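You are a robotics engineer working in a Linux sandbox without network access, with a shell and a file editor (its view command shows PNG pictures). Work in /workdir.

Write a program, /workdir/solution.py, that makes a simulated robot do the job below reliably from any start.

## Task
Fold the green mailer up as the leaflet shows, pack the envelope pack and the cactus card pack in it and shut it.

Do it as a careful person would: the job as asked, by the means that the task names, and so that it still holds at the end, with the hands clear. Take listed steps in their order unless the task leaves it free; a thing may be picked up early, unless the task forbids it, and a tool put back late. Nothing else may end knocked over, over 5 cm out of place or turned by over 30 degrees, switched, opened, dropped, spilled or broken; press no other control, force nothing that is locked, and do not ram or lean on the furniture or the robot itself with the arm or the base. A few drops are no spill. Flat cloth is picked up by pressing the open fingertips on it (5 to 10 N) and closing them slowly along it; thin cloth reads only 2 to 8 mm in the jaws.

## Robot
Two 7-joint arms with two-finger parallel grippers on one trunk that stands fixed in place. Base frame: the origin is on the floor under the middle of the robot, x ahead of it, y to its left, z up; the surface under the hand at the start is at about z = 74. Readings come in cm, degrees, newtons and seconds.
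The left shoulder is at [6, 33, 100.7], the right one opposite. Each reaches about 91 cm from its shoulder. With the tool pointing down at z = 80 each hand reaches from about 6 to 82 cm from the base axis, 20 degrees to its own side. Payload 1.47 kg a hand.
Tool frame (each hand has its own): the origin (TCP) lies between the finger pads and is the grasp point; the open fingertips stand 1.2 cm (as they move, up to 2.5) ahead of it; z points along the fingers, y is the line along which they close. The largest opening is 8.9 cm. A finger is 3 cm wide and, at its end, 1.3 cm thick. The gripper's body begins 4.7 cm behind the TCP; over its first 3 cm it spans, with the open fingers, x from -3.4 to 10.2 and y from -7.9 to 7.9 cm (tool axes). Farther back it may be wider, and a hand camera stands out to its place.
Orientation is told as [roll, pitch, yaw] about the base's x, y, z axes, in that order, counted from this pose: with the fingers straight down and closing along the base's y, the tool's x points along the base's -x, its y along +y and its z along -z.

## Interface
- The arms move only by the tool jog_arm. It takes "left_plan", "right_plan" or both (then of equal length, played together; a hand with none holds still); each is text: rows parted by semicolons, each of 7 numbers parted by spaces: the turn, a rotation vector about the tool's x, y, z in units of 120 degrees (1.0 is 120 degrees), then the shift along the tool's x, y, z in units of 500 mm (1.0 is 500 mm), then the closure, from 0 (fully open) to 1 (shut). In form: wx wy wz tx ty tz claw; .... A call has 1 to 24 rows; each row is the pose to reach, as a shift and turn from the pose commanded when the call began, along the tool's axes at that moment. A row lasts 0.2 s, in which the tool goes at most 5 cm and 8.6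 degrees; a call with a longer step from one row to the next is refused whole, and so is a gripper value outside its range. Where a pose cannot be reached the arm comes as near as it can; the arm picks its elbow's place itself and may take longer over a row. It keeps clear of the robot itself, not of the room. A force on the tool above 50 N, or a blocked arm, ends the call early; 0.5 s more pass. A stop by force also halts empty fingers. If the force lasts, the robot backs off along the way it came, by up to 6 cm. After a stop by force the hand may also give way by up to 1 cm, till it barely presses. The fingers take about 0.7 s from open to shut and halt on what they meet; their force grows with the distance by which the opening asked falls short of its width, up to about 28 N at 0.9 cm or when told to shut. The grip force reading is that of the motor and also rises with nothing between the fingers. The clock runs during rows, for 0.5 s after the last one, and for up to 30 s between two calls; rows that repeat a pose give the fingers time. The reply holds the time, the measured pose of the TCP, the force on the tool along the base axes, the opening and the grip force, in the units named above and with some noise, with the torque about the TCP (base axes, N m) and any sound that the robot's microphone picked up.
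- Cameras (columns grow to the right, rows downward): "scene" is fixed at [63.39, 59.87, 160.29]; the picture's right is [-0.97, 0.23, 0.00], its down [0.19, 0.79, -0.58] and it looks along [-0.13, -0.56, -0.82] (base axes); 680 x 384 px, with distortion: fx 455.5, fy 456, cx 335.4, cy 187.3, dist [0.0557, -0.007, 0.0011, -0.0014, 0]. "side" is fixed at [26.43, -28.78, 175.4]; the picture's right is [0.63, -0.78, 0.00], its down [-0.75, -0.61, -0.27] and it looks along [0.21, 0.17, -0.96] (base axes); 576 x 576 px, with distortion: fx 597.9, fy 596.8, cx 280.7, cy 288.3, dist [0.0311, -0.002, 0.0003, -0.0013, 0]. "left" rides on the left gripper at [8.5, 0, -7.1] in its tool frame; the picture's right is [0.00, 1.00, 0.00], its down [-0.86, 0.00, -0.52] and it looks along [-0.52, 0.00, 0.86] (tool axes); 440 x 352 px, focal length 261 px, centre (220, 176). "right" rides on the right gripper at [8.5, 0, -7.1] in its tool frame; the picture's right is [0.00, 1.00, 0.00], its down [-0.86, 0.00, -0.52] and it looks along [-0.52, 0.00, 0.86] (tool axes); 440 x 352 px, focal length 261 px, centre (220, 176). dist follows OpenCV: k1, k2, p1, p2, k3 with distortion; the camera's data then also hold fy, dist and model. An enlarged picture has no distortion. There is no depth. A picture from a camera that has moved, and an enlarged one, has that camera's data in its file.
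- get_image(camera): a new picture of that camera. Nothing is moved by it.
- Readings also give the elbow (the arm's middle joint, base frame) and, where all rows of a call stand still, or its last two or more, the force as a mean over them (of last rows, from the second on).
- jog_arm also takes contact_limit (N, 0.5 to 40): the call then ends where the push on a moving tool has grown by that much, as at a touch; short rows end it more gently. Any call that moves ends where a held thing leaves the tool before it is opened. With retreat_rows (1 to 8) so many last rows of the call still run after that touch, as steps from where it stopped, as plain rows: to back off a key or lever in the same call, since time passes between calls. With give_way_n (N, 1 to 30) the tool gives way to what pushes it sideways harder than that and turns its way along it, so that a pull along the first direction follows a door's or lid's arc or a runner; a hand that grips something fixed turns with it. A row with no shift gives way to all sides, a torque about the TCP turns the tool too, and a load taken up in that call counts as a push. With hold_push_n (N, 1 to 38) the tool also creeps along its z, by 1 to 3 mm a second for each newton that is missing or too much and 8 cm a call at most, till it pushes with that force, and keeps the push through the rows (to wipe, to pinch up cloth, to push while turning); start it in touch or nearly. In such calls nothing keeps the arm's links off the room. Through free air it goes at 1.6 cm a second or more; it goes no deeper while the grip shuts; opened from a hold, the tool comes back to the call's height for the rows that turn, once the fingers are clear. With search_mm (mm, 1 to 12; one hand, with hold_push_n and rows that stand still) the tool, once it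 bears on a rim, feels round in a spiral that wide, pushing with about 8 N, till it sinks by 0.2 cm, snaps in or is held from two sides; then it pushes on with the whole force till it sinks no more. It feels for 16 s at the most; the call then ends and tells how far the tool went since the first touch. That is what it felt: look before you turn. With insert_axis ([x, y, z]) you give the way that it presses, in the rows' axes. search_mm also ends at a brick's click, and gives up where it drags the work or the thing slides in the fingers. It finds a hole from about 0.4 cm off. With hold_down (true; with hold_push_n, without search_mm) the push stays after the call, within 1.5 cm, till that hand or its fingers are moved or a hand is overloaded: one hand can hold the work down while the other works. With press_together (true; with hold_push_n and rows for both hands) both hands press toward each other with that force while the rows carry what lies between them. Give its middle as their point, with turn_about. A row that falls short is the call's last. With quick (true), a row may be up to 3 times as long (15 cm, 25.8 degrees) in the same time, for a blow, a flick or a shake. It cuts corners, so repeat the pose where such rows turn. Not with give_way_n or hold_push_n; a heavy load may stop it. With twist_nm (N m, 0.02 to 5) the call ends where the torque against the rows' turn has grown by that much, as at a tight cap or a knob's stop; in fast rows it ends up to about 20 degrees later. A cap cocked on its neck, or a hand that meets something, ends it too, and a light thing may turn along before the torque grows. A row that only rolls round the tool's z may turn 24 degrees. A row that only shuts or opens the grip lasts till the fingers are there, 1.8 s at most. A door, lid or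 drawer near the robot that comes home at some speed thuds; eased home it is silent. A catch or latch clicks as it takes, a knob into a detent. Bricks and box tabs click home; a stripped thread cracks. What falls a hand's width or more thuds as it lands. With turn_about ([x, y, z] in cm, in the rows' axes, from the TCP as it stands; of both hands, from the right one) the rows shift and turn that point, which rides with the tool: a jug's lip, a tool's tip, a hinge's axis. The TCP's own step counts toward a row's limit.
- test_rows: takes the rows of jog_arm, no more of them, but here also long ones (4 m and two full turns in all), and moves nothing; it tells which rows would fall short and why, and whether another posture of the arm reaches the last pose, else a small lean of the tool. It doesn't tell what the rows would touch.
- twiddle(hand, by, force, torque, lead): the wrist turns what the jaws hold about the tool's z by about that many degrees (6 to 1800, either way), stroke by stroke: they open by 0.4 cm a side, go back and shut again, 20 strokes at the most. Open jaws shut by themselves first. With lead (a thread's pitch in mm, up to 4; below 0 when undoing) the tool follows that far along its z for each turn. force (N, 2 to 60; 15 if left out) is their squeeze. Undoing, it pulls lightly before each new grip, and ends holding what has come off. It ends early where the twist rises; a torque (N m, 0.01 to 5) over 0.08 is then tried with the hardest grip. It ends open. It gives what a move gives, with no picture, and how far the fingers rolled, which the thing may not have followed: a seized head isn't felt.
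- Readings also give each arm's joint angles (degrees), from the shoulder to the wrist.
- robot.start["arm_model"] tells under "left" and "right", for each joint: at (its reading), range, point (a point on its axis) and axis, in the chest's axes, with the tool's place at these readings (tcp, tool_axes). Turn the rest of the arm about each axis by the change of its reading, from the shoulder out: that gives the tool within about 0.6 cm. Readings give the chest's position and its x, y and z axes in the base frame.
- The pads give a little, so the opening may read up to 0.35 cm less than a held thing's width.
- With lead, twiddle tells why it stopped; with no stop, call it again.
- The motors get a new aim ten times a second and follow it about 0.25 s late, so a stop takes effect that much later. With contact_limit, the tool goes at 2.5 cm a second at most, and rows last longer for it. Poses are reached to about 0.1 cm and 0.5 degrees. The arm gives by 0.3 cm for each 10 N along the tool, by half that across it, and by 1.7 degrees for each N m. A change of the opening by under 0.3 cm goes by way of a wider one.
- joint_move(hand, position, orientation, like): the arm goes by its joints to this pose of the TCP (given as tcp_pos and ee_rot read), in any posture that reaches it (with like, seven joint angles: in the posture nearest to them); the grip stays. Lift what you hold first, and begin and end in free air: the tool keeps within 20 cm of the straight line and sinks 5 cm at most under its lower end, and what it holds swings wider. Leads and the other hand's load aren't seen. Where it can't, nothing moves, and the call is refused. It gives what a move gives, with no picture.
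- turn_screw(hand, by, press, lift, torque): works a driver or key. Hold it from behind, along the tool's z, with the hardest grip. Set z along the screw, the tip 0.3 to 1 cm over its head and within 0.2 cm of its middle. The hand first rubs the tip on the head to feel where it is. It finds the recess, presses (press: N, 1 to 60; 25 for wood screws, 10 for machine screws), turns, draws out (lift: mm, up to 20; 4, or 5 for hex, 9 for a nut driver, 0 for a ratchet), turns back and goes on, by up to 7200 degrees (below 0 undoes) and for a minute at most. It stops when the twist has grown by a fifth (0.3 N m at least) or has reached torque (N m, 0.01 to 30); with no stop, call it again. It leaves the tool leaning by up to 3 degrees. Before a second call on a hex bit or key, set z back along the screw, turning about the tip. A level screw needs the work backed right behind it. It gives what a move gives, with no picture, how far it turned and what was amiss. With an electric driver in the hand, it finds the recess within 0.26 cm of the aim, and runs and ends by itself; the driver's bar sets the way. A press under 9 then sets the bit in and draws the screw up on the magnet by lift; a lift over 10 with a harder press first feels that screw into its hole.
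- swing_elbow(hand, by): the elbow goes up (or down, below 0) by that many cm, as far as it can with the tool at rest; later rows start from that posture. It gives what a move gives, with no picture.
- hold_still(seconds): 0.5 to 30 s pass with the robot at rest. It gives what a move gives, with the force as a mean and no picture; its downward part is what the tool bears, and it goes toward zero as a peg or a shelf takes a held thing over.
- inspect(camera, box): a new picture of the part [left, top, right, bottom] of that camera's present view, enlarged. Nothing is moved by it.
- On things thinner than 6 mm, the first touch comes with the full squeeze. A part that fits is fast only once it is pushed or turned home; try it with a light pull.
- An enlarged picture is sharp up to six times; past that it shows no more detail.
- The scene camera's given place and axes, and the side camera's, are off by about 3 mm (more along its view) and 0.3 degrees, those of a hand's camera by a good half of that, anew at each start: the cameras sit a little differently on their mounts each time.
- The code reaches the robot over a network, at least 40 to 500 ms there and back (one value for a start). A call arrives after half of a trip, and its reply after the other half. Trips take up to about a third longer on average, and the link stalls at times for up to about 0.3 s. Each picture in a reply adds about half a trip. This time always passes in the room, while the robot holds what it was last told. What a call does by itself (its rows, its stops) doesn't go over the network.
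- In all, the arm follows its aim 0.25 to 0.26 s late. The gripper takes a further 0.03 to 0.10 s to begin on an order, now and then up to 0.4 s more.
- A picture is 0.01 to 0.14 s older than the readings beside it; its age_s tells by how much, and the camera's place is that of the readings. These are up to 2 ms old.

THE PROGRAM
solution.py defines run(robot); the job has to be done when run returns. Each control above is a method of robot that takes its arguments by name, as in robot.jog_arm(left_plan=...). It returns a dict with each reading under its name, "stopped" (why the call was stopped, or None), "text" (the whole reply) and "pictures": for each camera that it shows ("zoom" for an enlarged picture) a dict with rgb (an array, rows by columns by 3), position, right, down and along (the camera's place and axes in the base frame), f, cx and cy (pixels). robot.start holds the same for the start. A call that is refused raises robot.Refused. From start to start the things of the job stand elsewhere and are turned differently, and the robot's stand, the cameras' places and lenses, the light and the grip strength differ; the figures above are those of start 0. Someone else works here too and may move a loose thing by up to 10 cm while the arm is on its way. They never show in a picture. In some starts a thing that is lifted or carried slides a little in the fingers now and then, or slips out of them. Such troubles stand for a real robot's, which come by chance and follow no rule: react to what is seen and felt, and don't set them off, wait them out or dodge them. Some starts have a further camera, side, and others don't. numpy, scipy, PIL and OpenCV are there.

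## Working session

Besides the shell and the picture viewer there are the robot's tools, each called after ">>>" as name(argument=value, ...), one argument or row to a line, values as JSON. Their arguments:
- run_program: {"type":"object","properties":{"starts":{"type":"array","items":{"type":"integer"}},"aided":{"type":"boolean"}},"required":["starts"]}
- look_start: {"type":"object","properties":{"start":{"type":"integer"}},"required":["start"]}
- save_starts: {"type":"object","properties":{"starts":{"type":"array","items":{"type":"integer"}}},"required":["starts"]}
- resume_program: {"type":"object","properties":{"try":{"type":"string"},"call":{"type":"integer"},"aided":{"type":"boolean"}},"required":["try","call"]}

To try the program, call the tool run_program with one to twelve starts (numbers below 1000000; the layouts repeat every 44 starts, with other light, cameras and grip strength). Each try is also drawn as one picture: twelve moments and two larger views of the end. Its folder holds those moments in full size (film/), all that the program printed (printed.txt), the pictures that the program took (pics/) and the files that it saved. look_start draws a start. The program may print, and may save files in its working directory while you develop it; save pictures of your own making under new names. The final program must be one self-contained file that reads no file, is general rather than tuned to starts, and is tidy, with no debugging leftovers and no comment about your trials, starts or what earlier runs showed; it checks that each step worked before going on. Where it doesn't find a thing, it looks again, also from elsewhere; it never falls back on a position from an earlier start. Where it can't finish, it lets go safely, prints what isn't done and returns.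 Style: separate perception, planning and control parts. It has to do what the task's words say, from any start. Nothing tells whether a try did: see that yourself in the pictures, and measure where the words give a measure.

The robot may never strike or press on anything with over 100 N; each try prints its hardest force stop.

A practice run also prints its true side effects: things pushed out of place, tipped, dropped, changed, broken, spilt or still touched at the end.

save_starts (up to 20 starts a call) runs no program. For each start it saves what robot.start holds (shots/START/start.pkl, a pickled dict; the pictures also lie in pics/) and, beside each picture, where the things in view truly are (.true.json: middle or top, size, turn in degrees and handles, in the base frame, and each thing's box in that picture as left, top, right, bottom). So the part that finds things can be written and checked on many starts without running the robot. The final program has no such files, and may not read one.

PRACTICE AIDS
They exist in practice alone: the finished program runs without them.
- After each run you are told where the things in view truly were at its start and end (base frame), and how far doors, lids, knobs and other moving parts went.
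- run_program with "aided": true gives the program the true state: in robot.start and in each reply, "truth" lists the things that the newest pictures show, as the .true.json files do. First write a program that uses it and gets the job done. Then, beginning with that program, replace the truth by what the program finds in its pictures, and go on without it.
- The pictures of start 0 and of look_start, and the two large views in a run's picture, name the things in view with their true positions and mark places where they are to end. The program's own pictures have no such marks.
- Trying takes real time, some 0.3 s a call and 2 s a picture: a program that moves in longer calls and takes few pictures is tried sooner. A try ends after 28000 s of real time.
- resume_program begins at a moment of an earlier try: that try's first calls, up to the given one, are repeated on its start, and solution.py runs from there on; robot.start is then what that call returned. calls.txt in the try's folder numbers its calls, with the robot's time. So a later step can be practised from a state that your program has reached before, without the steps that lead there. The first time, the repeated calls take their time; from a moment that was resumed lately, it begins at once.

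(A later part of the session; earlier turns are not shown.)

```bash
cd /workdir && cat dev/f_job.py
```

```text
# ---------------------------------------------------------------- keeping track of the things

class Scene:
    """What is known about the things on the table, and the looking that keeps it up to date."""

    def __init__(self, robot, arms):
        self.robot, self.arms = robot, arms
        self.wood = dict.fromkeys(HANDS)
        self.table = self.stand = self.stand_home = self.box = None
        self.angles, self.packs = {}, {}

    def view(self, hand):
        view = View(self.robot.get_image(camera=hand)["pictures"][hand], self.wood[hand])
        self.wood[hand] = view.wood
        return view

    def look(self, spots, height):
        """Pictures from above those spots, one for each hand named."""
        for hand, (x, y) in spots.items():
            self.arms.fly(hand, lookout(np.clip(x, 38, 58), -SIGN[hand] * max(-SIGN[hand] * y, -8), height), 100)
        return [self.view(hand) for hand in spots]

    def survey(self):
        for x, y in ((58, 5), (52, 10), (46, 1)):
            views = self.look({"left": (x, y + 20), "right": (x, y - 20)}, 55)
            self.table = find_table(views)
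            if self.table:
                guess = Frame(self.table.front + 45, self.table.left - 50, -90)
                self.stand = self.stand_home = find_stand(views, self.table, guess, 6)
                self.box, _, misfit = fit_mailer(views, find_blank(views), {}, {}, 1)
                if self.stand and misfit < MISFIT:
                    return self.note_packs(views[::-1])
        raise Failed("the table, the leaflet and the mailer weren't all found")

    def note_packs(self, views):
        low, high = (self.table.front, self.table.left - TABLE_WIDTH), (self.table.front + TABLE_DEPTH, self.table.left)
        for pack in PACKS:
            self.packs[pack] = next(filter(None, (find_pack(view, pack, low, high) for view in views)), None)

    def locate_pack(self, pack):
        for x, y in ((12, -62), (25, -50), (20, -72), (10, -40)):
            if self.packs[pack]:
                break
            self.note_packs(self.look({"right": (self.table.front + x, self.table.left + y)}, 48))
        if not self.packs[pack]:
            raise Failed(f"the {pack.name} wasn't found")
        return self.packs[pack]

    def locate(self, unsure=None, hands=HANDS):
        """Looks at the mailer with those hands and updates its frame and the hinges named in `unsure`."""
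        for ahead, aside, height in ((-5, 17, 50), (3, 22, 56)):
            x, y, _ = self.box.world(BALANCE * (self.angles.get("back", 0) < 45))
            views = self.look({hand: (x + ahead, y - SIGN[hand] * aside) for hand in hands}, height)
            for spread in (1.5, 6.0):
                box, angles, misfit = fit_mailer(views, self.box, self.angles, unsure or {}, spread)
                if misfit < MISFIT:
                    self.box, self.angles = box, angles
                    return views
        raise Failed("the mailer doesn't look as it should")

    def locate_blank(self):
        """Updates the flat blank and the stand, which it may have taken along."""
        x, y, _ = (self.box.world(BALANCE) + self.stand.world((-STAND_U, -STAND_V, 0))) / 2
        for height in (55, 60):
            views = self.look({"left": (x - 5, y + 3 * height - 160)}, height)
            box, _, misfit = fit_mailer(views, find_blank(views), {}, {}, 1)
            stand = find_stand(views, self.table, self.stand, 4)
            if stand and misfit < MISFIT:
                self.box, self.stand = box, stand
                return
        raise Failed("the blank and the leaflet weren't both found")


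# ---------------------------------------------------------------- the job

class Job:
    """The steps of the leaflet. Each one checks its result and can be begun again."""

    def __init__(self, robot):
        self.arms = Arms(robot)
        self.scene = Scene(robot, self.arms)

    def steps(self):
        return (("finding the things", self.scene.survey),
                ("making room", self.make_room),
                ("laying out the blank", self.lay_out_blank),
                ("raising the back wall", self.raise_back_wall),
                ("raising the front wall", self.raise_front_wall),
                ("turning the mailer to the robot", self.bring_box),
                ("folding the ears in", self.fold_ears),
                ("rolling the right wall", self.roll_right_wall),
                ("rolling the left wall", self.roll_left_wall),
                ("packing", self.pack),
                ("shutting the lid", self.shut_lid))

    def hands_off(self):
        for hand in HANDS:
            pose = self.arms.aim[hand]
            if pose.pos[2] < TABLE_Z + 28:
                loose = pose.opened(min(FULL_OPENING, self.arms.measured(hand).opening + 2.5))
                self.arms.move({hand: [loose]})
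                self.arms.move({hand: [loose.back(8)]}, speed=8)
        for hand in HANDS:
            self.arms.park(hand)

    # Packs

    def make_room(self):
        scene = self.scene
        station = box_station(scene.table, scene.stand_home)
        self.arms.park("left")
        for pack in sorted(PACKS, key=lambda p: scene.locate_pack(p).origin[1]):
            neighbour = scene.locate_pack(PACKS[1 - PACKS.index(pack)])
            spot = parking_spot(scene.table, station, scene.locate_pack(pack), neighbour)
            if spot:
                camera = self.pick(pack)
                self.put(pack, spot, camera, 0, 2.5)
        self.arms.park("right")

    def pick(self, pack):
        """Takes a pack from the table with the right hand. Returns the camera's bearing on the pack."""
        arms, scene = self.arms, self.scene
        for _ in range(4):
            frame = scene.locate_pack(pack)
            camera = min((0, 180), key=lambda c: abs(wrist_twist("right", pack_grip(frame, pack, c)) - 30))
            arms.fly("right", pack_grip(frame, pack, camera).opened(FULL_OPENING).back(9))
            seen = find_pack(scene.view("right"), pack, frame.origin - 10, frame.origin + 10)
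            scene.packs[pack] = seen and Frame(*seen.origin[:2], frame.yaw + wrap(2 * (seen.yaw - frame.yaw)) / 2)
            if seen and seen.distance(frame) < 1.5:
                grip = pack_grip(scene.packs[pack], pack, camera).opened(FULL_OPENING)
                arms.go("right", grip.back(4), speed=15)
                if not arms.move({"right": [grip]}, speed=4) and abs(arms.grip("right", 0) - pack.size[1]) < 0.7:
                    return camera
                arms.let_go("right", FULL_OPENING)
                scene.packs[pack] = None
        raise Failed(f"the {pack.name} couldn't be picked up")

    def put(self, pack, place, camera, lift, clearance):
        """Carries the pack in the right hand over that clearance and sets it down, `lift` above the table."""
        arms = self.arms
        goal = pack_grip(place, pack, camera, lift).opened(0)
        self.scene.packs[pack] = None
        arms.travel("right", goal.moved(Z * 0.9), goal.pos[2] + clearance)
        if abs(arms.measured("right").opening - pack.size[1]) > 0.7:
            raise Failed(f"the {pack.name} slipped out")
        arms.touch("right", goal.moved(-Z * 0.4), limit=2)
        arms.let_go("right", pack.size[1] + 1.6, 9)
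        self.scene.packs[pack] = place

    # The flat blank

    def lay_out_blank(self):
        scene = self.scene
        station = wall_station(scene.table, scene.stand_home)
        self.arms.park("right")
        for _ in range(30):
            scene.locate_blank()
            box, stand = scene.box, scene.stand
            pinch = find_pinch(box, stand, scene.table)
            miss = station.local(box.origin)
            if abs(stand_lag(stand, scene.stand_home)).max() > 3:
                self.push_stand(pinch)
            elif pinch:
                self.slide([box.shifted(pinch.way * s) for s in np.linspace(0, np.clip(pinch.depth + 3, 5, 8), 3)], 14)
            elif abs(wrap(station.yaw - box.yaw)) > 5 or abs(miss[0]) > 1.5 or abs(miss[1]) > 1:
                frames = route(box, station, {}, scene.table, stand)
                self.slide([f for f in frames if abs(wrap(f.yaw - box.yaw)) < 50 and f.distance(box) < 18], 10)
            else:
                return
        raise Failed("the blank didn't come to lie at the table's edge")

    def slide(self, frames, newtons):
        arms = self.arms
        path = stroke(frames, self.scene.table, self.scene.stand)
        arms.fly("left", path[0].moved(Z * 0.8))
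        arms.press("left", newtons)
        sunk = Z * (arms.aim["left"].pos[2] - path[0].pos[2])
        arms.move({"left": [pose.moved(sunk) for pose in path[1:]]}, speed=5, spin=25, hold_push_n=newtons)
        arms.go("left", arms.aim["left"].moved(Z * 3))
        self.scene.box = frames[-1]

    def push_stand(self, pinch):
        """Pushes the stand back to its place. If it pinches the blank, that is held, and comes out bit by bit."""
        arms, stand, home = self.arms, self.scene.stand, self.scene.stand_home
        lag = stand_lag(stand, home)
        middle = 15 * np.clip((lag[1] - lag[0]) / 3, -1, 1)
        span = pinch.span if pinch else (middle - 4, middle + 4)
        start, end = board_push(stand, span), board_push(home, span)
        hand = "left" if pinch else min(HANDS, key=lambda h: np.linalg.norm(wrist_place(h, end)))
        arms.park(other(hand))
        arms.fly(hand, start.moved(-2.0 * stand.axes[:, 1]))
        if pinch:
            arms.fly("right", blank_hold(pinch.hold).moved(Z * 0.9), 92)
            arms.press("right", 32)
        length = np.linalg.norm(end.pos - start.pos)
        gone, push = -1.0, 0.0
        for _ in range(120):
            gone = min(gone + np.clip((23 - push) * 0.07, -0.5, 0.8), length + 0.06 * push)
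            arms.go(hand, *[blend(start, end, gone / length)] * 3, speed=1.5)
            push = -arms.force(hand) @ stand.axes[:, 1]
            if gone >= length + 0.06 * push - 0.05:
                break
            if push > 18:
                arms.wait(6)
        arms.go(hand, arms.aim[hand].moved(-4 * stand.axes[:, 1]), speed=4)
        self.scene.stand = home
        arms.park("right")

    # The front and back walls

    def raise_back_wall(self):
        """Tips all behind the front wall up, which creases that wall too, and then folds the back wall over."""
        arms, box = self.arms, self.scene.box
        path = under_the_tuck(box)
        arms.fly("left", path[0])
        hold = box.pose((2, -8.3, CARD), FRONT, 32, FRONT, 6.0, at=(1.5, 0))
        arms.fly("right", hold.moved(Z * 0.8))
        arms.press("right", 14)
        arms.go("left", *path[1:], speed=10)
        arms.go("left", *lid_arc(box, -WALL_V, (28, 35, 42, 49, 56, 63, 70, 76, 82, 88, 88)), speed=14)
        arms.go("left", *lid_arc(box, -WALL_V, (80, 70, 60, 50, 40, 30)), *lid_arc(box, WALL_V, (32,)), speed=16)
        inner = hold.moved(4.1 * box.axes[:, 1])
        arms.go("right", hold.moved(Z * 2.5), inner.moved(Z * 2.5), inner.moved(Z * 0.9), speed=7)
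        arms.press("right", 15)
        arms.go("left", *lid_arc(box, WALL_V, range(40, 101, 10)), speed=10)
        arms.go("left", wall_push(box, BACK, -2, WALL_V + 10 * cos(97), 10 * sin(97), 44),
                *wall_arc(box, BACK, -2, (95,)), speed=8)
        arms.go("left", *wall_arc(box, BACK, -2, (100, 110, 120, 130, 136, 141, 141, 141)), speed=6)
        arms.wait(20)
        arms.go("left", *wall_arc(box, BACK, -2, (130, 110, 90, 75)), wall_push(box, BACK, -2, 13, 5, 42), speed=10)
        arms.go("right", arms.aim["right"].moved(Z * 3), arms.aim["right"].moved(box.axes @ (0, -10, 12)))
        arms.go("left", wall_push(box, BACK, -2, 22, 10, 42))
        self.scene.angles = {"back": 76, "lid": -5, "front": 35}
        self.scene.locate({"back": 10, "lid": 4, "front": 12})
        if self.scene.angles["back"] < 55:
            raise Failed("the back wall doesn't stand")

    def raise_front_wall(self):
        arms, box = self.arms, self.scene.box
        arms.fly("right", wall_push(box, FRONT, -6, 14, 1.6, 25))
        arms.fly("left", box.pose((9.5, 2.0, CARD + 0.8), FRONT, 9, FRONT, FULL_OPENING))
        arms.press("left", 18)
        arms.go("right", wall_push(box, FRONT, -6, 10.4, 1.6, 25), speed=6)
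        arms.go("right", *wall_arc(box, FRONT, -6, (30, 45, *range(60, 141, 10))), speed=6)
        arms.go("right", *wall_arc(box, FRONT, -6, (150, 156, 161, 161, 161)), speed=2)
        arms.wait(25)
        arms.go("right", *wall_arc(box, FRONT, -6, (150, 130, 110, 90, 75)), wall_push(box, FRONT, -6, 13, 5, 42),
                speed=10)
        arms.go("left", arms.aim["left"].moved(Z * 12))
        self.scene.angles.update({"front": 88, "left front ear": -20, "right front ear": -20})
        self.scene.locate({"back": 5, "lid": 3, "front": 10, "left front ear": 12, "right front ear": 12})
        if self.scene.angles["front"] < 70:
            raise Failed("the front wall doesn't stand")

    def bring_box(self):
        arms, scene = self.arms, self.scene
        station = box_station(scene.table, scene.stand)
        for _ in range(4):
            if scene.box.distance(station) < 2.5 and abs(wrap(scene.box.yaw - station.yaw)) < 7:
                return
            grips = [carry_grip(frame) for frame in route(scene.box, station, scene.angles, scene.table, scene.stand)]
            arms.park("right")
            self.take_wall("left", grips[0])
            arms.go("left", *[grip.opened(0) for grip in grips[2::2]], speed=12, spin=30)
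            arms.let_go("left", distance=8)
            scene.box = station
            scene.locate({"back": 5, "lid": 3, "front": 5})
        raise Failed("the mailer didn't come along")

    def take_wall(self, hand, grip):
        self.arms.fly(hand, grip.back(6))
        self.arms.go(hand, grip, speed=8)
        if not 0.07 < self.arms.grip(hand, 0) < 0.6:
            raise Failed(f"the {hand} hand didn't get hold of the card")

    # The ears and the side walls

    def fold_ears(self):
        arms, scene = self.arms, self.scene
        for side in ("right", "left"):
            arms.park(side)
            self.take_wall(other(side), wall_grip(scene.box, other(side)))
            walls = {"back": scene.angles["back"] + 3, "front": 90}
            for end, first in (("back", (0,)), ("front", (-30, -15, 0))):
                def push(angle, gap=0.0):
                    return ear_push(scene.box, walls, side, end, angle, gap)

                near = push(first[0], 1.2)
                arms.fly(side, near.back(8)) if end == "back" else arms.travel(side, near.back(8), 90)
                arms.go(side, near, speed=12)
                arms.go(side, *map(push, (*first, 20, 40, 60, 80, 100, 120, 135, 150, 150, 150)), speed=8)
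                arms.go(side, push(120), push(100), push(80), push(80).back(8), speed=12)
                scene.angles[f"{side} {end} ear"] = 75
            arms.let_go(other(side))
            ears = [f"{side} {end} ear" for end in ("back", "front")]
            scene.locate({"back": 4, "lid": 3, **dict.fromkeys(ears, 12)})
            if min(scene.angles[ear] for ear in ears) < 45:
                raise Failed(f"the {side} ears don't point inward")

    def roll_right_wall(self):
        """The left hand sets the back wall upright by its ear, or the other ear would block the roll."""
        arms, scene = self.arms, self.scene
        wall, ear = scene.angles["back"], 74
        arms.park("left")
        self.take_wall("right", wall_grip(scene.box, "right"))
        self.take_wall("left", ear_grip(scene.box, wall, ear))
        arms.go("left", *[ear_grip(scene.box, angle, ear).opened(0) for angle in ((wall + 87) / 2, 87)], speed=4)
        arms.press("left", 9)
        arms.let_go("right")
        scene.angles["back"] = 87
        self.roll("right", 9.9)

    def roll_left_wall(self):
        self.scene.locate(hands=["left"])
        self.roll("left", SIDE_U)
        self.arms.let_go("left", 3, 8)
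        self.scene.locate({"back": 4, "lid": 4})

    def roll(self, side, foot):
        """Rocks the box so that the open jaws get around the flap, and rolls that over the ears till it locks."""
        arms, box, holder = self.arms, self.scene.box, other(side)
        hold = arms.aim[holder]
        arms.fly(side, at_flap(box, side, 15.5, -1.5, 25, 0, "inner"))
        arms.go(holder, *[rocked(box, hold, holder, angle, foot) for angle in (8, 16, 25)], speed=5, spin=20)
        arms.go(side, *[at_flap(box, side, along, above, 25, 0, "inner") for along, above in (
            (10.3, -1.5), (10, 0.8), (8.4, 3), (6.4, 3.85), (4.6, 3.85))], speed=8)
        stages = ((25, 10), (16, 24), (8, 38), (0, 52))
        arms.both({holder: [rocked(box, hold, holder, rock, foot) for rock, _ in stages],
                   side: [at_flap(box, side, 5, 0, rock, wall, "outer") for rock, wall in stages]}, speed=6, spin=20)
        arms.go(side, *[at_flap(box, side, along, -0.1, 0, wall, "outer", opening) for along, wall, opening in (
            (4.7, 65, 4.2), (4.3, 78, 4.4), (3.9, 88, 4.6))], speed=6)
        for up, lean, opening in ((4.2, 30, 4.0), (3.6, 10, 3.6), (2.6, 0, 2.4)):
            arms.go(side, flap_pose(box, side, 9.3, up, lean, opening), speed=6, spin=30)
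            if np.linalg.norm(arms.force(side)) > 8:
                raise Failed(f"the {side} wall's roll is blocked")
        arms.go(side, roll_pinch(box, side, 2.6, 1.4), speed=2)
        arms.let_go(holder, 3)
        self.latch(side)
        self.scene.angles.update({side + " outer": 90, side + " top": 87, side + " inner": 93,
                                  side + " back ear": 90, side + " front ear": 90})

    def latch(self, side):
        """Strokes down the rolled wall with lightly shut jaws till its tabs click into the base."""
        arms, box = self.arms, self.scene.box
        for squeeze in (0.25, 0.25, 0.15, 0.15):
            arms.go(side, roll_pinch(box, side, 4.0, 1.0), speed=3)
            arms.grip(side, squeeze)
            arms.go(side, *[roll_pinch(box, side, 1.9, squeeze)] * 8, speed=1)
            clicked = "click" in arms.heard
            arms.grip(side, 1.0)
            if clicked:
                arms.go(side, roll_pinch(box, side, 2.2, 1.0), speed=2)
                return arms.grip(side, 0)
        raise Failed(f"the {side} wall's tabs didn't click")

    # The packs and the lid

    def pack(self):
        arms, scene = self.arms, self.scene
        arms.park("left")
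        lift = CARD
        for pack in PACKS:
            self.pick(pack)
            place = Frame(*scene.box.world((0, 0.3, 0))[:2], scene.box.yaw + 90)
            self.put(pack, place, 180, lift, 9)
            lift += pack.size[2]
        scene.locate({"back": 4, "lid": 4})

    def shut_lid(self):
        arms, box, angles = self.arms, self.scene.box, self.scene.angles
        wall, slope = angles["back"], angles["back"] + angles["lid"]

        def jaws(side, out, up, inward, opening, finger=0):
            return lid_pose(box, side, wall, slope, out, up, inward, opening, finger)

        def fold_wing(side):
            arms.go(side, jaws(side, 18, 7.3, -2.5, 4.4, 1), jaws(side, 11.8, 7.3, -2.5, 4.4, 1), speed=12)
            arms.go(side, *[jaws(side, out, 7.3, inward, opening, 1) for out, inward, opening in (
                (11.8, -0.7, 4.4), (11.4, 1.2, 4.4), (10.6, 2.3, 4.4), (9, 3.2, 4.4), (7.2, 3.2, 4.4),
                (5.9, 2.3, 3.4), (5.6, 1.3, 2.2))], jaws(side, 5.6, 7.3, 0.15, 0.6).opened(0), speed=5)

        def tuck(angle, gap=0.0):
            return against(box, {**angles, "tuck": angle}, "tuck", (5.2, TUCK_V + 3.8), RIGHT, 65, RIGHT, gap)

        arms.park("right")
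        arms.fly("left", jaws("left", 16, 11.7, 0, 4))
        arms.go("left", jaws("left", 7.1, 7.6, 0, 4), speed=8)
        arms.go("left", jaws("left", 7.1, 7.6, 0, 0.3).opened(0))
        arms.fly("right", tuck(0, 1.5).back(7))
        arms.go("right", tuck(0, 1.5), speed=10)
        arms.go("right", *map(tuck, (0, 20, 40, 60, 80, 100, 118, 118)), speed=7)
        arms.go("right", tuck(100), tuck(80), tuck(70).back(10), speed=10)
        fold_wing("right")
        arms.go("left", jaws("left", 7.1, 7.6, 0, 3))
        arms.go("left", jaws("left", 17, 11.7, 0, 4), speed=12)
        fold_wing("left")

        def held(side, at, inward=0.15, opening=0.0, out=5.6):
            return lid_pose(box, side, wall, at, out, 7.3 + (out - 5.6) * 0.3, inward, max(opening, 0.6)).opened(opening)

        def on_tuck(at, angle, down, gap=0.0):
            return against(box, {"back": wall, "lid": at - wall, "tuck": angle}, "tuck", (-1.5, TUCK_V + down),
                           -45, 45, -45, gap)

        def on_lid(at, gap=0.0):
            return against(box, {"back": wall, "lid": at - wall}, "lid", (0, LID_V + 9.3), -45, 25, -45, gap)

        arms.both({hand: [held(hand, at) for at in (90, 105, 120, 135)] for hand in HANDS}, speed=6, spin=20)
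        arms.go("right", held("right", 135, -0.5, 2))
        arms.go("right", held("right", 135, -0.5, 2, 16), speed=8)
        arms.fly("right", on_tuck(135, 55, 4.4, 2.5), 100)
        stages = ((135, 60, 4.4), (137, 80, 4.4), (141, 100, 4.4), (147, 112, 4.2), (153, 112, 3.5), (159, 106, 2.4))
        arms.both({"right": [on_tuck(*stage) for stage in stages], "left": [held("left", stage[0]) for stage in stages]},
                  speed=4, spin=15)
        arms.go("right", on_tuck(159, 106, 2.4, 2), on_tuck(159, 106, -3, 2), on_lid(159, 1.5), on_lid(159, 0.1), speed=8)
        arms.go("left", held("left", 159, -0.6, 2))
        arms.go("left", held("left", 159, -0.6, 2, 16), speed=6)
        arms.go("right", on_lid(166), on_lid(172), on_lid(176), speed=3)
        arms.press("right", 6)
        arms.wait(15)
        arms.go("right", arms.aim["right"].moved(Z * 10), speed=6)
        angles.update({"lid": 180 - wall, "tuck": 90, "left wing": 90, "right wing": 90})
        self.scene.locate({"lid": 8})
        self.hands_off()


def run(robot):
    job = Job(robot)
    for name, step in job.steps():
        try:
            step()
        except (Failed, robot.Refused) as reason:
            job.hands_off()
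            print(f"Not done from {name} on: {reason}")
            return
    print("The mailer is folded, packed and shut.")
```

```bash
cd /workdir && cat dev/f_dbg.py dev/mock.py dev/arms.py; ls runs | tail -20; ls shots
```

```text
# ======== development layer (never in the final program)
import builtins, pickle, base64, sys, traceback, time
np.set_printoptions(precision=1, suppress=True, linewidth=250)
LOG, TRUTH, SEEN, G = [], {}, {}, {'calls': 0, 't': 0}
OPT = dict(first=0, last=99, state=None, moves=True, hook=None)
NAMES = {'back wall': 'back', 'front wall': 'front', 'tuck flap': 'tuck', 'lid': 'lid'}
for _s in HANDS: NAMES.update({f'{_s} back ear': f'{_s} back ear', f'{_s} front ear': f'{_s} front ear', f'{_s} outer wall': f'{_s} outer', f'{_s} wall top': f'{_s} top', f'{_s} inner wall': f'{_s} inner', f'{_s} lid wing': f'{_s} wing'})
def print(*a): LOG.append(' '.join(map(str, a)))
def short(n): return ''.join(w[0] for w in n.split()) if ' ' in n else n[:4]
def changes():
    out = ''
    for n, t in TRUTH.items():
        if 'now' in t:
            if abs(t['now'] - SEEN.get(n, 0)) > 2.5: SEEN[n] = t['now']; out += ' %s=%.0f' % (short(n), t['now'])
        elif 'yaw' in t and 'centre' in t:
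            p = np.r_[t['centre'], t['yaw'] / 5, t.get('tilt', 0) / 5]
            if n not in SEEN or np.abs(p - SEEN[n]).max() > .45: SEEN[n] = p; out += ' %s(%.1f,%.1f,%.1f|%.0f%s)' % (short(n).upper(), *t['centre'], t['yaw'], '/%d' % t['tilt'] if t.get('tilt') else '')
    return out
def true_box():
    m = TRUTH.get('green mailer')
    return m and Frame(*m['centre'][:2], m['yaw'])
def note(text):
    return ' | '.join(l[:170] for l in text.split('\n') if not l.startswith(('t:', 'left_', 'right_', 'chest')) and 'joints allow' not in l and 'stops so far' not in l and l.strip())
class Spy:
    def __init__(s, r): s.__dict__['r'] = r
    def __getattr__(s, k):
        f = getattr(s.r, k)
        if k in ('start', 'Refused'): return f
        def g(**kw):
            G['calls'] += 1
            try: r = f(**kw)
            except s.r.Refused as e: print('  REFUSED', k, str(e)[:200]); raise
            TRUTH.update({t['name'].replace('green mailer ', ''): t for t in r.get('truth', [])}); G['t'] = r.get('t', G['t'])
            if k in ('jog_arm', 'joint_move', 'hold_still'):
                fr = sys._getframe(1); chain = []
                while fr: chain.append((fr.f_code.co_name, fr.f_lineno, type(fr.f_locals.get('self')).__name__)); fr = fr.f_back
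                names = [c[0] for c in chain]; top = next((c for c in chain if c[2] in ('Job', 'Scene')), chain[0])
                ch, nt = changes(), note(r['text']); B = true_box() or G['job'].scene.box or WORLD
                nt = '' if 'touch' in names and len(nt) and 'contact' in nt.lower() and 'hear' not in nt else nt
                quiet = any(n in names for n in ('fly', 'travel', 'lean', 'park'))
                if ch or nt or not quiet:
                    o = '%d %.0fs %s:%d' % (G['calls'], r['t'], top[0][:9], top[1])
                    for h in HANDS:
                        F = np.array(r.get(h + '_mean force', r[h + '_ft_force']))
                        if h + '_plan' in kw or kw.get('hand') == h or np.linalg.norm(F) > 2.5:
                            ax = Rotation.from_euler('xyz', r[h + '_ee_rot'], degrees=True).as_matrix() @ TOOL_DOWN; w = min(8.9, r[h + '_grip_width'])
                            o += ' %s(%.1f,%.1f,%.1f)w%.1f' % (h[0].upper(), *B.local(Pose(r[h + '_tcp_pos'], ax, w).tip()), w)
                            if np.linalg.norm(F) > 2: o += 'F(%.0f,%.0f,%.0f)' % tuple(B.axes.T @ F)
                            if nt and 'hear' not in nt: o += 'q' + ','.join('%.0f' % q for q in r[h + '_joint angles'])
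                    print(o + ch, nt)
            return r
        return g
def err(F, n, m=360):
    t = TRUTH.get(n)
    return 'none' if F is None else '(%.1f,%.1f|%.0f)' % (*F.origin[:2], F.yaw) if not t else 'err(%.2f,%.2f|%.1f)' % (*(F.origin[:2] - t['centre'][:2]), (F.yaw - t['yaw'] + m / 2) % m - m / 2)
_fit = fit_mailer
def fit_mailer(views, guess, angles, unsure, spread):
    B, a, q = _fit(views, guess, angles, unsure, spread); T = {NAMES[n]: t['now'] for n, t in TRUTH.items() if n in NAMES}
    print('  * fit call %d v%d s%.0f %s q%.3f' % (G['calls'], len(views), spread, err(B, 'green mailer'), q), *['%s %.0f/%.0f' % (short(n), a[n], T.get(n, -99)) for n in unsure], changes())
    return B, a, q
_fp = find_pack
def find_pack(view, pack, *a, **k):
    F = _fp(view, pack, *a, **k); print('  * pack', short(pack.name), err(F, pack.name, 180), changes()); return F
_fs = find_stand
def find_stand(*a):
    F = _fs(*a); print('  * stand', err(F, 'mailer leaflet'), F and '%.1f,%.1f|%.0f' % (*F.origin[:2], F.yaw)); return F
_pi = find_pinch
def find_pinch(*a):
    p = _pi(*a)
    if p: print('  * pinch way %.0f depth %.1f span %.1f..%.1f hold' % (bearing_of(p.way), p.depth, *p.span), p.hold)
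    return p
def plain(v):
    return ('F', *map(float, v.origin[:2]), float(v.yaw)) if isinstance(v, Frame) else ('P', v.pos.tolist(), v.axes.tolist(), float(v.opening)) if isinstance(v, Pose) else ('T', *map(float, v)) if isinstance(v, Table) \
        else ('D', [(k.name if isinstance(k, Pack) else k, plain(x)) for k, x in v.items()]) if isinstance(v, dict) else ('A', v.tolist()) if isinstance(v, np.ndarray) else ('V', float(v) if isinstance(v, np.floating) else v)
def unplain(v):
    k = v[0]; P = {p.name: p for p in PACKS}
    return Frame(*v[1:]) if k == 'F' else Pose(v[1], np.array(v[2]), v[3]) if k == 'P' else Table(*v[1:]) if k == 'T' else {P.get(n, n): unplain(x) for n, x in v[1]} if k == 'D' else np.array(v[1], np.float32) if k == 'A' else v[1]
_steps = Job.steps
def steps(job):
    G['job'] = job; out = []
    if OPT['state']:
        st = OPT['state']; G['calls'] += st['call']
        for k, v in st['scene'].items(): setattr(job.scene, k, unplain(v))
        job.arms.aim = unplain(st['aim']); job.arms.fixes = dict.fromkeys(HANDS, 6)
    def wrap_step(i, name, f):
        def g():
            print('#### %d %s call %d t=%.0f' % (i, name, G['calls'], G['t']))
            if not G.get(i):
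                G[i] = 1; open('state%d.txt' % i, 'w').write(repr(dict(call=G['calls'], aim=plain(job.arms.aim), scene={k: plain(v) for k, v in vars(job.scene).items() if k not in ('robot', 'arms')})))
            try: return f()
            except Exception as e:
                print('!!!! ' + ' < '.join('%s:%d' % (f.name, f.lineno) for f in traceback.extract_tb(e.__traceback__)[:0:-1]), repr(e)[:300]); raise
            finally: open('log.txt', 'w').write('\n'.join(LOG) + '\n')
        return g
    S = list(_steps(job)) + [('end', lambda: OPT['hook'] and OPT['hook'](job))]
    return [(n, wrap_step(i, n, f)) for i, (n, f) in enumerate(S) if OPT['first'] <= i <= OPT['last']] + ([('end', wrap_step(OPT['last'] + 1, 'end', S[-1][1]))] if OPT['last'] < len(S) - 1 else [])
Job.steps = steps
_run = run
def run(robot):
    if OPT['state'] and 'left_tcp_pos' not in robot.start: robot.start = robot.hold_still(seconds=.5); G['calls'] += 1
    try: _run(Spy(robot))
    except Exception as e: print('CRASH ' + ' < '.join('%s:%d' % (f.name, f.lineno) for f in traceback.extract_tb(e.__traceback__)[::-1]), repr(e)[:300])
    finally: open('log.txt', 'w').write('\n'.join(LOG) + '\n'); builtins.print(LOG[-1][-200:])
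"""Dry run of solution.py on a kinematic mock (catches code errors, too-long rows, far or twisted poses)."""
import os,sys,json,glob
os.makedirs('/tmp/mock',exist_ok=True); src=open('/workdir/solution.py').read(); os.chdir('/tmp/mock'); exec(src)
OPT['state']=None; OPT['first']=0; OPT['last']=99
class R:
    class Refused(Exception): pass
    def __init__(s):
        s.p={h:WORLD.pose((44,-SIGN[h]*15,26),180,opening=8.9) for h in HANDS}; s.t=0; s.F={h:0 for h in HANDS}; s.start=s.r(); s.warn=set()
    def r(s,stop=None):
        d={'t':s.t,'stopped':stop,'text':'heard: click, click' if any(f.f_code.co_name=='latch' for f in frames()) else '','pictures':{}}
        names=[f.f_code.co_name for f in frames()]
        for h,p in s.p.items():
            w=p.opening if p.opening>.05 else 5.6 if h=='right' and ('pick' in names or 'put' in names) else .2
            d.update({h+'_tcp_pos':list(p.pos),h+'_ee_rot':list(Rotation.from_matrix(p.axes@TOOL_DOWN).as_euler('xyz',degrees=True)),h+'_grip_width':w,h+'_grasp_force':0,h+'_ft_force':[0,0,0],h+'_torque':[0,0,0],h+'_joint angles':[0]*6+[-SIGN[h]*wrist_twist(h,p)]})
        return d
    def chk(s,h,p):
        d,tw=np.linalg.norm(wrist_place(h,p)),wrist_twist(h,p)
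        if d>68 or abs(tw)>150:
            f=next(f for f in frames() if type(f.f_locals.get('self')).__name__ in('Job','Scene')); k=(f.f_code.co_name,f.f_lineno,h)
            if k not in s.warn: s.warn.add(k); builtins.print('  warn',*k,'reach %.0f twist %.0f'%(d,tw))
    def jog_arm(s,**k):
        for h in HANDS:
            if h+'_plan' in k:
                a=last=s.p[h]; rows=k[h+'_plan'].split(';'); assert len(rows)<=24
                for row in rows:
                    v=np.array(row.split(),float); p=Pose(a.pos+a.axes@v[3:6]*50,a.axes@Rotation.from_rotvec(v[:3]*120,degrees=True).as_matrix(),8.9*(1-v[6]))
                    assert np.linalg.norm(p.pos-last.pos)<5 and turn_between(p.axes,last.axes)<8.6; last=p; s.chk(h,p)
                s.p[h]=p
        s.t+=.2*len(rows)+.5
        return s.r('contact' if 'contact_limit' in k else None)
    def joint_move(s,hand,position,orientation,like):
        s.p[hand]=Pose(position,Rotation.from_euler('xyz',orientation,degrees=True).as_matrix()@TOOL_DOWN,s.p[hand].opening); s.t+=4; s.chk(hand,s.p[hand]); return s.r()
    def hold_still(s,seconds): s.t+=seconds; return s.r()
def frames():
    f=sys._getframe(1)
    while f: yield f; f=f.f_back
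J={1:((53.9,11.4,-116),(84.2,-19.3,-90),35,39),12:((57,29,-119),(86.6,-1.9,-87),45,49),14:((49.9,33.8,-6),(77,8.9,-88),30,54),10:((43.7,13.9,-79),(73.9,-19,-90),25,39)}
Scene.view=lambda s,h:h
for n,(b,st,e,L) in J.items():
    LOG.clear(); G.update(calls=0,pulled=0); sc=lambda:G['job'].scene
    find_table=lambda v:Table(e,L); find_blank=lambda v:sc().box or Frame(*b)
    def find_stand(v,t,g,s):
        if sc().stand and _pi(Frame(*b),Frame(*st),t) and G['pulled']==0 and sc().box.distance(Frame(*b))>1: G['pulled']=1; return Frame(*st).shifted(sc().box.origin-Frame(*b).origin)
        return sc().stand or Frame(*st)
    fit_mailer=lambda v,g,a,u,*s,**k:(g,dict(a),0.)
    def find_pack(v,p,*a,**k):
        names=[f.f_code.co_name for f in frames()]
        return sc().packs.get(p) or Frame(e+10+15*PACKS.index(p),L-55,30)
    r=R(); builtins.print('layout',n); run(r); builtins.print('  calls',G['calls'],'t=%.0f'%r.t,[l for l in LOG if l.startswith('!!')])
src=''.join(open(f'/workdir/dev/f_{n}.py').read() for n in ('geo','see','plan')); exec(src)
c=open('/workdir/dev/clear.py').read(); exec(c[c.index('def hand_boxes'):])
np.set_printoptions(precision=1,suppress=True,linewidth=200)
def chain(h,q):
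    p,R,ax,pt=fk(h,q); P=[pt[1],pt[2],pt[3],pt[4],pt[5],pt[6],p-5*R[:,2],p+2*R[:,2]]
    return np.vstack([np.linspace(a,b,8) for a,b in zip(P,P[1:])])
def gap(ql,qr):
    a,b=chain('left',ql),chain('right',qr); d=np.linalg.norm(a[:,None]-b[None],axis=2); i,j=np.unravel_index(d.argmin(),d.shape); return d.min(),i//8,j//8
def solve(h,pose):
    s=SIGN[h]; return ik(h,[s*bearing_of(wrist_place(h,pose)),10,0,120,0,55,-s*wrist_twist(h,pose)],pose,60)
J={0:((51.8,8.9,4),(78.6,-15.2,-86),30,39),1:((53.9,11.4,-116),(84.2,-19.3,-90),35,39),3:((60.2,31.1,-116),(82.3,-6.9,-98),40,44),4:((52.6,8,-119),(73.4,-16.8,-91),25,34),
5:((58.9,26.1,-134),(85.4,-5.1,-96),40,49),12:((57,29,-119),(86.6,-1.9,-87),45,49),14:((49.9,33.8,-6),(77,8.9,-88),30,54),16:((52.5,29.4,-122),(77.4,-8,-99),35,44),18:((46.6,29.8,-110),(77.6,-6.7,-91),35,49)}
039_start10
040_start10
041_start10
042_start10
043_start10
044_start0
044_start1
044_start12
044_start14
044_start2
044_start3
044_start4
044_start5
044_start7
044_start8
045_start1
045_start2
045_start8
046_start1
046_start2
0
1
10
11
12
13
14
15
16
17
18
19
2
3
4
5
6
7
8
9
```

View /workdir/start0/pics/000_side.png

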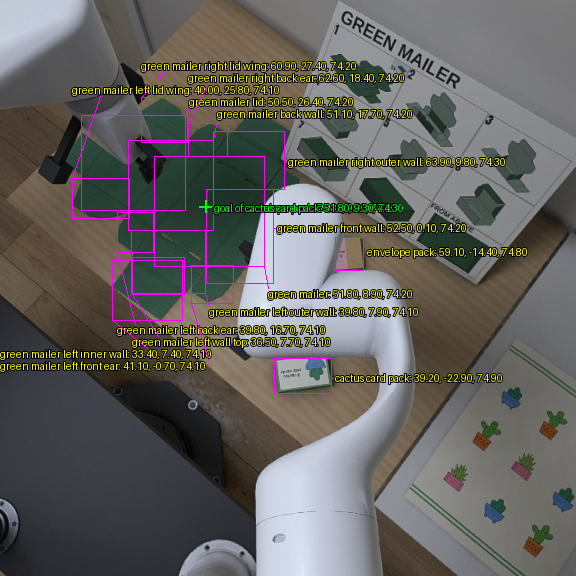

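```bash
cd /workdir && grep -v "^ *\* pack" runs/046_start1/log.txt | cut -c1-220 | tail -50; cat dev/clear.py | head -60; ls runs | head -60
```

```text
#### 0 finding the things call 0 t=0
1 4s look:895 L(-12.9,-4.8,43.5)w8.9 GM(53.9,11.4,74.2|-116) EP(64.4,-21.3,74.8|106) CCP(43.5,-22.8,74.9|-164) 
  * stand (84.1,-19.3|-89) 84.1,-19.3|-89
  * fit call 6 v2 s1 err(0.12,0.02|0.1) q0.015 
#### 1 making room call 6 t=10
9 18s pick:1001 R(34.1,7.3,30.8)w8.9 ML(84.3,-19.1,87.3|-90) 
12 22s pick:1006 R(34.7,6.3,5.6)w8.9 
13 24s pick:1007 R(35.4,5.9,1.6)w8.9 
14 26s pick:1007 R(35.5,5.8,0.6)w5.4 
15 26s put:1018 R(35.7,5.8,3.0)w5.4 CCP(43.6,-23.2,77.3|-164) 
16 28s put:1018 R(39.4,6.0,1.6)w5.4 CCP(42.1,-26.6,75.8|-164) 
17 30s put:1021 R(39.3,6.1,0.5)w5.4q19,12,-8,139,1,42,-6 CCP(42.1,-26.5,74.9|-164) stopped in row 5 (right hand): the force on the tool changed by as much as was asked; the commanded pose now lies on the row's line, as f
18 31s put:1022 R(39.3,6.1,0.9)w7.2 
19 32s put:1022 R(37.9,7.4,9.8)w7.2 
24 41s pick:1006 R(23.6,23.0,5.3)w8.9 
25 42s pick:1007 R(24.4,23.5,1.6)w8.9 
26 44s pick:1007 R(24.6,23.7,0.7)w5.7 
27 45s put:1018 R(24.7,23.5,3.0)w5.7 EP(64.2,-21.4,77.0|106) 
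28 47s put:1018 R(33.8,17.5,1.5)w5.7 EP(54.9,-26.9,75.6|106) 
29 49s put:1021 R(33.7,17.4,0.6)w5.7q22,23,-11,124,-14,33,-82 EP(54.9,-26.8,74.8|106) stopped in row 6 (right hand): the force on the tool changed by as much as was asked; the commanded pose now lies on the row's line, a
30 50s put:1022 R(33.6,17.3,1.0)w7.4 
31 52s put:1022 R(32.3,16.2,9.9)w7.4 
#### 2 laying out the blank call 34 t=58
  * fit call 37 v1 s1 err(0.03,-0.04|0.2) q0.005 
  * stand err(-0.23,-0.09|0.3) 84.1,-19.2|-90
  * pinch way 160 depth 6.4 span -21.3..-11.6 hold [48.6  6.1 74. ]
40 69s slide:1051 L(0.1,8.9,0.3)w8.9q24,43,0,91,-0,46,-1 stopped in row 5 (left hand): the force on the tool changed by as much as was asked; the commanded pose now lies on the row's line, as far along as the tool got
46 80s slide:1053 L(-0.0,8.6,0.2)w8.9F(-1,6,14) GM(46.5,13.7,74.1|-113) 
47 81s slide:1054 L(-0.1,8.4,1.9)w8.9 GM(45.8,13.9,74.2|-113) 
  * fit call 51 v1 s1 err(-0.28,0.02|-0.1) q0.007 
  * stand err(-6.88,4.43|3.4) 77.4,-14.7|-87
  * pinch way 163 depth 6.4 span -21.3..-11.2 hold [41.1  8.7 74. ]
52 89s push_stan:1066 L(4.8,22.2,31.0)w8.9 ML(77.9,-14.9,87.3|-86) 
  REFUSED joint_move it found no way there; nothing moved
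  REFUSED joint_move it found no way there; nothing moved
  REFUSED joint_move it found no way there; nothing moved
57 95s push_stan:1068 R(17.8,1.0,12.1)w1.8q32,-8,10,149,27,19,-11 right hand out of reach, approached as far as the arm can: row 12 (row 12: the arm would meet the other arm; short by 0.7 cm and 2.0 degrees)
!!!! both:742 < go:745 < travel:778 < fly:799 < push_stand:1068 < lay_out_blank:1037 Failed('the right arm was stopped: out of reach')
58 97s hands_off:976 L(4.4,22.1,2.1)w8.8 
59 98s hands_off:977 L(4.6,22.1,2.3)w8.8q52,43,-23,104,-16,13,56 left hand out of reach, approached as far as the arm can: row 1 (row 1: the arm would meet the other arm; short by 1.3 cm and 0.0 degrees)
60 99s hands_off:976 R(17.9,1.0,12.2)w4.3 
61 101s hands_off:977 R(20.9,0.5,19.5)w4.3 
Not done from laying out the blank on: the right arm was stopped: out of reach
"""Offline tools: hand model, clearance to panels, IK, drawing."""
exec(open('/workdir/dev/geo.py').read())
np.set_printoptions(precision=2, suppress=True, linewidth=200)
def hand_boxes(opening):
    a,h=tip_ahead(opening),opening/2
    B={}
    for s,n in ((1,'+'),(-1,'-')):
        for name,x,y0,y1,z0,z1 in (('pad',1.5,h,h+.65,a-.9,a),('finger',1.5,h,h+1.25,a-4,a-.9),('joint',1.5,h+.2,h+2,a-5.2,a-4),
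                              ('link',1.5,h+.6,h+3.3,a-6.6,a-5.2),('knuckle',.7,5,8.3,-8.6,-4.3)):
            B[name+n]=((-x,min(s*y0,s*y1),z0),(x,max(s*y0,s*y1),z1))
    B['body']=((-3.4,-5,-12),(3.4,5,-4.7))
    B['camera']=((7,-2.3,-10.1),(10.3,2.3,-6.2))
    B['stalk']=((3.4,-1,-12),(7,1,-9))
    B['backbox']=((-5.7,-1.8,-12),(-3.4,1.8,-7.9))
    B['wrist']=((-4.5,-4.5,-28),(4.5,4.5,-12))
    return B
def poly_points(P,step=.3):
    """points on a planar polygon"""
    e1=P[1]-P[0]; e1/=np.linalg.norm(e1); n=np.zeros(3)
    for i in range(len(P)): n+=np.cross(P[i],P[(i+1)%len(P)])
    n/=np.linalg.norm(n); e2=np.cross(n,e1)
    q=np.c_[(P-P[0])@e1,(P-P[0])@e2].astype(np.float32)
    g=np.stack(np.meshgrid(np.arange(q[:,0].min(),q[:,0].max(),step*2),np.arange(q[:,1].min(),q[:,1].max(),step*2)),-1).reshape(-1,2)
    g=np.array([p for p in g if cv2.pointPolygonTest(q,(float(p[0]),float(p[1])),False)>=0]).reshape(-1,2)
    pts=[P[0]+g[:,:1]*e1+g[:,1:]*e2]
    for i in range(len(P)):
        a,b=P[i],P[(i+1)%len(P)]; k=max(2,int(np.linalg.norm(b-a)/step)); pts.append(np.linspace(a,b,k))
    return np.vstack(pts)
FLAT={n:poly_points(np.c_[np.array(p[3],float),np.zeros(len(p[3]))]) for n,p in PANELS.items()}
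def panel_points(angles):
    return {n:FLAT[n]@r.T+t for n,(r,t) in folded(angles).items()}
def box_dist(pts,lo,hi):
    lo,hi=np.array(lo),np.array(hi); d=np.abs(pts-(lo+hi)/2)-(hi-lo)/2
    return np.linalg.norm(np.maximum(d,0),axis=1)+np.minimum(d.max(1),0)
def corners(lo,hi): return np.array([[x,y,z] for x in (lo[0],hi[0]) for y in (lo[1],hi[1]) for z in (lo[2],hi[2])])
def hand_points(pose,step=1.):
    out=[]
    for lo,hi in hand_boxes(pose.opening).values():
        g=np.stack(np.meshgrid(*[np.linspace(l,h,max(2,int((h-l)/step)+1)) for l,h in zip(lo,hi)]),-1).reshape(-1,3); out.append(g)
    return np.vstack(out)@pose.axes.T+pose.pos
def clearance(pose,pts,skip=()):
    """pts: name->points (same frame as pose). returns sorted [(dist,part,thing)]"""
    out=[]
    for part,(lo,hi) in hand_boxes(pose.opening).items():
        for n,p in pts.items():
            if any(part.startswith(a) and b in n for a,b in skip): continue
            out.append((round(float(box_dist((p-pose.pos)@pose.axes,lo,hi).min()-.075),2),part,n))
        if not any(part.startswith(a) and b=='table' for a,b in skip):
            out.append((round(float((corners(lo,hi)@pose.axes.T+pose.pos)[:,2].min()),2),part,'table'))
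    return sorted(out)
def brief(c,n=3):
    seen=set(); o=[]
    for d,p,t in c:
        if t not in seen: seen.add(t); o.append('%s/%s %.1f'%(p,t,d))
    return ', '.join(o[:n])
# ---- arm
M=eval(open('/workdir/dev/arm_model.txt').read()); CHEST=np.array([0,0,100.7])
def fk(h,q):
    m=M[h]; R=np.eye(3); t=np.zeros(3); ax=[]; pt=[]
    for i in range(7):
002_start0
003_start6
004_start0
005_start10
006_start10
007_start10
008_start10
009_start10
010_start10
011_start10
012_start10
013_start10
014_start10
015_start10
016_start10
017_start10
018_start0
018_start10
019_start0
020_start16
020_start18
020_start5
021_start5
022_start18
022_start5
023_start18
023_start5
024_start16
024_start18
025_start10
025_start16
025_start18
025_start5
026_start10
027_start10
028_start10
029_start10
030_start10
031_start10
032_start10
033_start10
034_start10
035_start10
036_start10
037_start10
038_start10
039_start10
040_start10
041_start10
042_start10
043_start10
044_start0
044_start1
044_start12
044_start14
044_start2
044_start3
044_start4
044_start5
044_start7
```

```bash
cd /workdir && for s in 5 16 18; do echo == $s; ls runs/025_start$s | tr '\n' ' '; f=runs/025_start$s/log.txt; [ -f $f ] || f=runs/025_start$s/printed.txt; cut -c1-200 $f | head -48; done; sed -n 60,100p dev/clear.py
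```

```text
== 5
calls.txt film film.png pics printed.txt solution.py [69.69 16.57 74.  ] 4.0
pull -28.772738134714885
None
ready t=40 L[-19.8   7.    0.2] F[-12.    2.3  34.4] w0.0 [-105  -34  120  130   48   41   45] R[-1.4 -2.6  1.7] F[-0.1  0.   0. ] w0.0 [ 16  59  27  86  11  -2 -33] [49.8, 25.7, 74.1] -130.0 0 tf=-1 
   snap [49.8, 25.7, 74.1] -130.0 0 tf=-1 lid=-1 bw=2 llw=3
1.0 t=45 L[-19.5   6.8   0.2] F[ 1.3 -0.9  2.6] w0.0 R[ 1.6 -4.2  1.9] F[-3.6  2.3  3.3] w0.0 [52.0, 25.1, 74.1] -131.0 0 lid=-1 bw=1 llw=7 
4.0 t=63 L[-19.5   6.8   0.2] F[ 1.  -0.6  2.2] w0.0 R[ 4.3 -5.7  1.9] F[-3.2  2.1  3.9] w0.0 [55.2, 24.7, 74.1] -133.0 0 lid=-1 llw=7 bw=1 
FREE
end 4.0 t=63 L[-19.5   6.8   0.2] F[ 1.  -0.6  2.2] w0.0 R[ 4.3 -5.7  1.9] F[-3.2  2.1  3.9] w0.0 [55.2, 24.7, 74.1] -133.0 0 lid=-1 llw=7 bw=1 
   snap [55.2, 24.7, 74.2] -133.0 0 tf=-1 llw=4
== 16
calls.txt film film.png pics printed.txt solution.py [65.19 14.63 74.  ] -1.2539197243165745
pull -30.081385896983537
None
ready t=38 L[-20.7  10.    0. ] F[-11.5   1.9  34.5] w0.0 [ 74  20 -58 143  35  31  44] R[-1.4 -0.8  1.8] F[ 0.1 -0.1 -0.1] w0.0 [ 23  52  20  99   6 -13 -16] [44.6, 29.0, 74.1] -116.0 0 rbe=1 
   snap [44.6, 29.0, 74.1] -116.0 0 rbe=1
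1.0 t=43 L[-19.7   9.8   0.2] F[ 1.6 -1.8 34.6] w0.0 R[ 0.3 -1.3  2. ] F[-15.8   4.8   6.2] w0.0 [45.6, 28.7, 74.1] -115.0 0 rbe=1 
2.6 t=61 L[-19.5   9.5   0. ] F[ 6.2 -2.8 35.3] w0.0 R[ 1.6 -2.   2.2] F[-20.4   4.9   9. ] w0.0 [46.1, 28.5, 74.1] -114.0 0 rbe=1 
4.1 t=96 L[-19.5   9.7   0.1] F[ 7.5 -2.5 34.5] w0.0 R[ 3.1 -2.8  2.3] F[-20.4   3.8  10.4] w0.0 [46.5, 28.4, 74.1] -113.0 0 rbe=1 
5.7 t=132 L[-19.4   9.8   0.1] F[ 8.6 -2.3 35.3] w0.0 R[ 4.5 -3.7  2.4] F[-20.    3.9  10.7] w0.0 [46.8, 28.3, 74.1] -112.0 0 rbe=1 
7.1 t=162 L[-19.3   9.8   0.2] F[0.5 0.5 5.1] w0.0 R[ 5.3 -3.8  2.5] F[-4.5 -0.4  3.1] w0.0 [47.4, 28.4, 74.2] -112.0 1 rbe=1 rfe=1 
FREE
end 7.1 t=162 L[-19.3   9.8   0.2] F[0.5 0.5 5.1] w0.0 R[ 5.3 -3.8  2.5] F[-4.5 -0.4  3.1] w0.0 [47.4, 28.4, 74.2] -112.0 1 rbe=1 rfe=1 
   snap [47.3, 28.4, 74.1] -112.0 0 rbe=1 rfe=1
== 18
calls.txt film film.png pics printed.txt solution.py [61.54 15.26 74.  ] 4.547571748907018
pull -31.797667503278742
None
ready t=39 L[-21.9  11.9   0.1] F[-12.3   3.7  34.6] w0.0 [-15   1  28 156  -2  23  77] R[-1.5 -0.1  1.5] F[-0.  -0.1  0.1] w0.0 [ 18  52  28 104  12 -14 -30] [37.8, 29.1, 74.1] -105.0 0  
   snap [37.8, 29.1, 74.1] -105.0 0 
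1.0 t=44 L[-21.8  12.    0.2] F[-0.7  0.2  3.4] w0.0 R[ 1.8 -1.8  1.6] F[-2.4  0.8  3.2] w0.0 [41.3, 28.8, 74.2] -106.0 1 rfe=1 rbe=1 low=-1 
4.0 t=62 L[-21.8  12.    0.2] F[-0.9 -0.2  3.2] w0.0 R[ 4.5 -3.5  1.5] F[-1.2 -0.2  1.2] w0.0 [44.9, 28.3, 74.2] -108.0 1 rfe=1 tf=1 rbe=1 low=-1 
FREE
end 4.0 t=62 L[-21.8  12.    0.2] F[-0.9 -0.2  3.2] w0.0 R[ 4.5 -3.5  1.5] F[-1.2 -0.2  1.2] w0.0 [44.9, 28.3, 74.2] -108.0 1 rfe=1 tf=1 rbe=1 low=-1 
   snap [44.9, 28.3, 74.2] -108.0 0 rbe=1
    for i in range(7):
        a=np.array(m['axis'][i]); a=a/np.linalg.norm(a); p=np.array(m['point'][i])
        ax.append(R@a); pt.append(R@p+t+CHEST)
        r=rot(a,q[i]-m['at'][i]); t=t+R@(p-r@p); R=R@r
    return R@np.array(m['tcp'])+t+CHEST,R@np.array(m['tool_axes']).T,np.array(ax),np.array(pt)
def ik(h,q,pose,n=30):
    q=np.array(q,float); lo,hi=np.array(M[h]['range']).T
    for _ in range(n):
        p,R,ax,pt=fk(h,q)
        e=np.r_[(pose.pos-p)/30,Rotation.from_matrix(pose.axes@R.T).as_rotvec()]
        J=np.vstack([np.cross(ax,p-pt).T/30,ax.T])
        Jp=J.T@np.linalg.inv(J@J.T+1e-3*np.eye(6))
        mid=np.array(M[h]['at'])*[1,0,0,1,0,1,0]; 
        push=-np.sign(q-(lo+hi)/2)*np.maximum(0,25-np.minimum(q-lo,hi-q))*.1
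        push[2]-=.005*q[2]
        dq=np.degrees(Jp@e)+(np.eye(7)-Jp@J)@push
        q=np.clip(q+dq*min(1,10/max(1e-9,np.abs(dq).max())),lo,hi)
    p,R,_,_=fk(h,q)
    return q,np.linalg.norm(p-pose.pos),turn_between(R,pose.axes)
def draw(items,eye=(-.5,-1,.8),centre=(0,0,6),s=11,size=(520,440)):
    """items: list of (polygon, colour)"""
    d=np.array(eye,float); d/=np.linalg.norm(d); r=np.cross(Z,d) if abs(d[2])<.999 else X; r/=np.linalg.norm(r); u=np.cross(d,r)
    im=np.full((size[1],size[0],3),235,np.uint8); zb=np.full(im.shape[:2],-1e9); yy,xx=np.mgrid[:size[1],:size[0]]
    for P,col in items:
        P=np.asarray(P,float)-centre; q=np.c_[size[0]/2+s*P@r,size[1]/2-s*P@u]; z=P@d
        m=np.zeros(im.shape[:2],np.uint8); cv2.fillPoly(m,[np.round(q).astype(np.int32)],1); cv2.polylines(m,[np.round(q).astype(np.int32)],True,2)
        k=np.linalg.lstsq(np.c_[q,np.ones(len(q))],z,rcond=1e-3)[0]; zz=np.clip(k[0]*xx+k[1]*yy+k[2],z.min(),z.max())
        w=(m>0)&(zz>zb-.05); n=np.cross(P[1]-P[0],P[2]-P[1]); n/=np.linalg.norm(n)+1e-9
        im[w]=np.array(col)*(.6+.4*abs(n@np.array([.3,-.5,.81]))); im[w&(m==2)]=0; zb[w]=zz[w]
    return im
def items_of(angles,*poses):
    it=[(P,(90,190,90)) for P in outlines(angles).values()]
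    for k,pose in enumerate(poses):
        for lo,hi in hand_boxes(pose.opening).values():
            c=corners(lo,hi)@pose.axes.T+pose.pos
            for f in ((0,1,3,2),(4,5,7,6),(0,1,5,4),(2,3,7,6),(0,2,6,4),(1,3,7,5)): it.append((c[list(f)],((230,170,150),(150,170,230))[k%2]))
    return it
```

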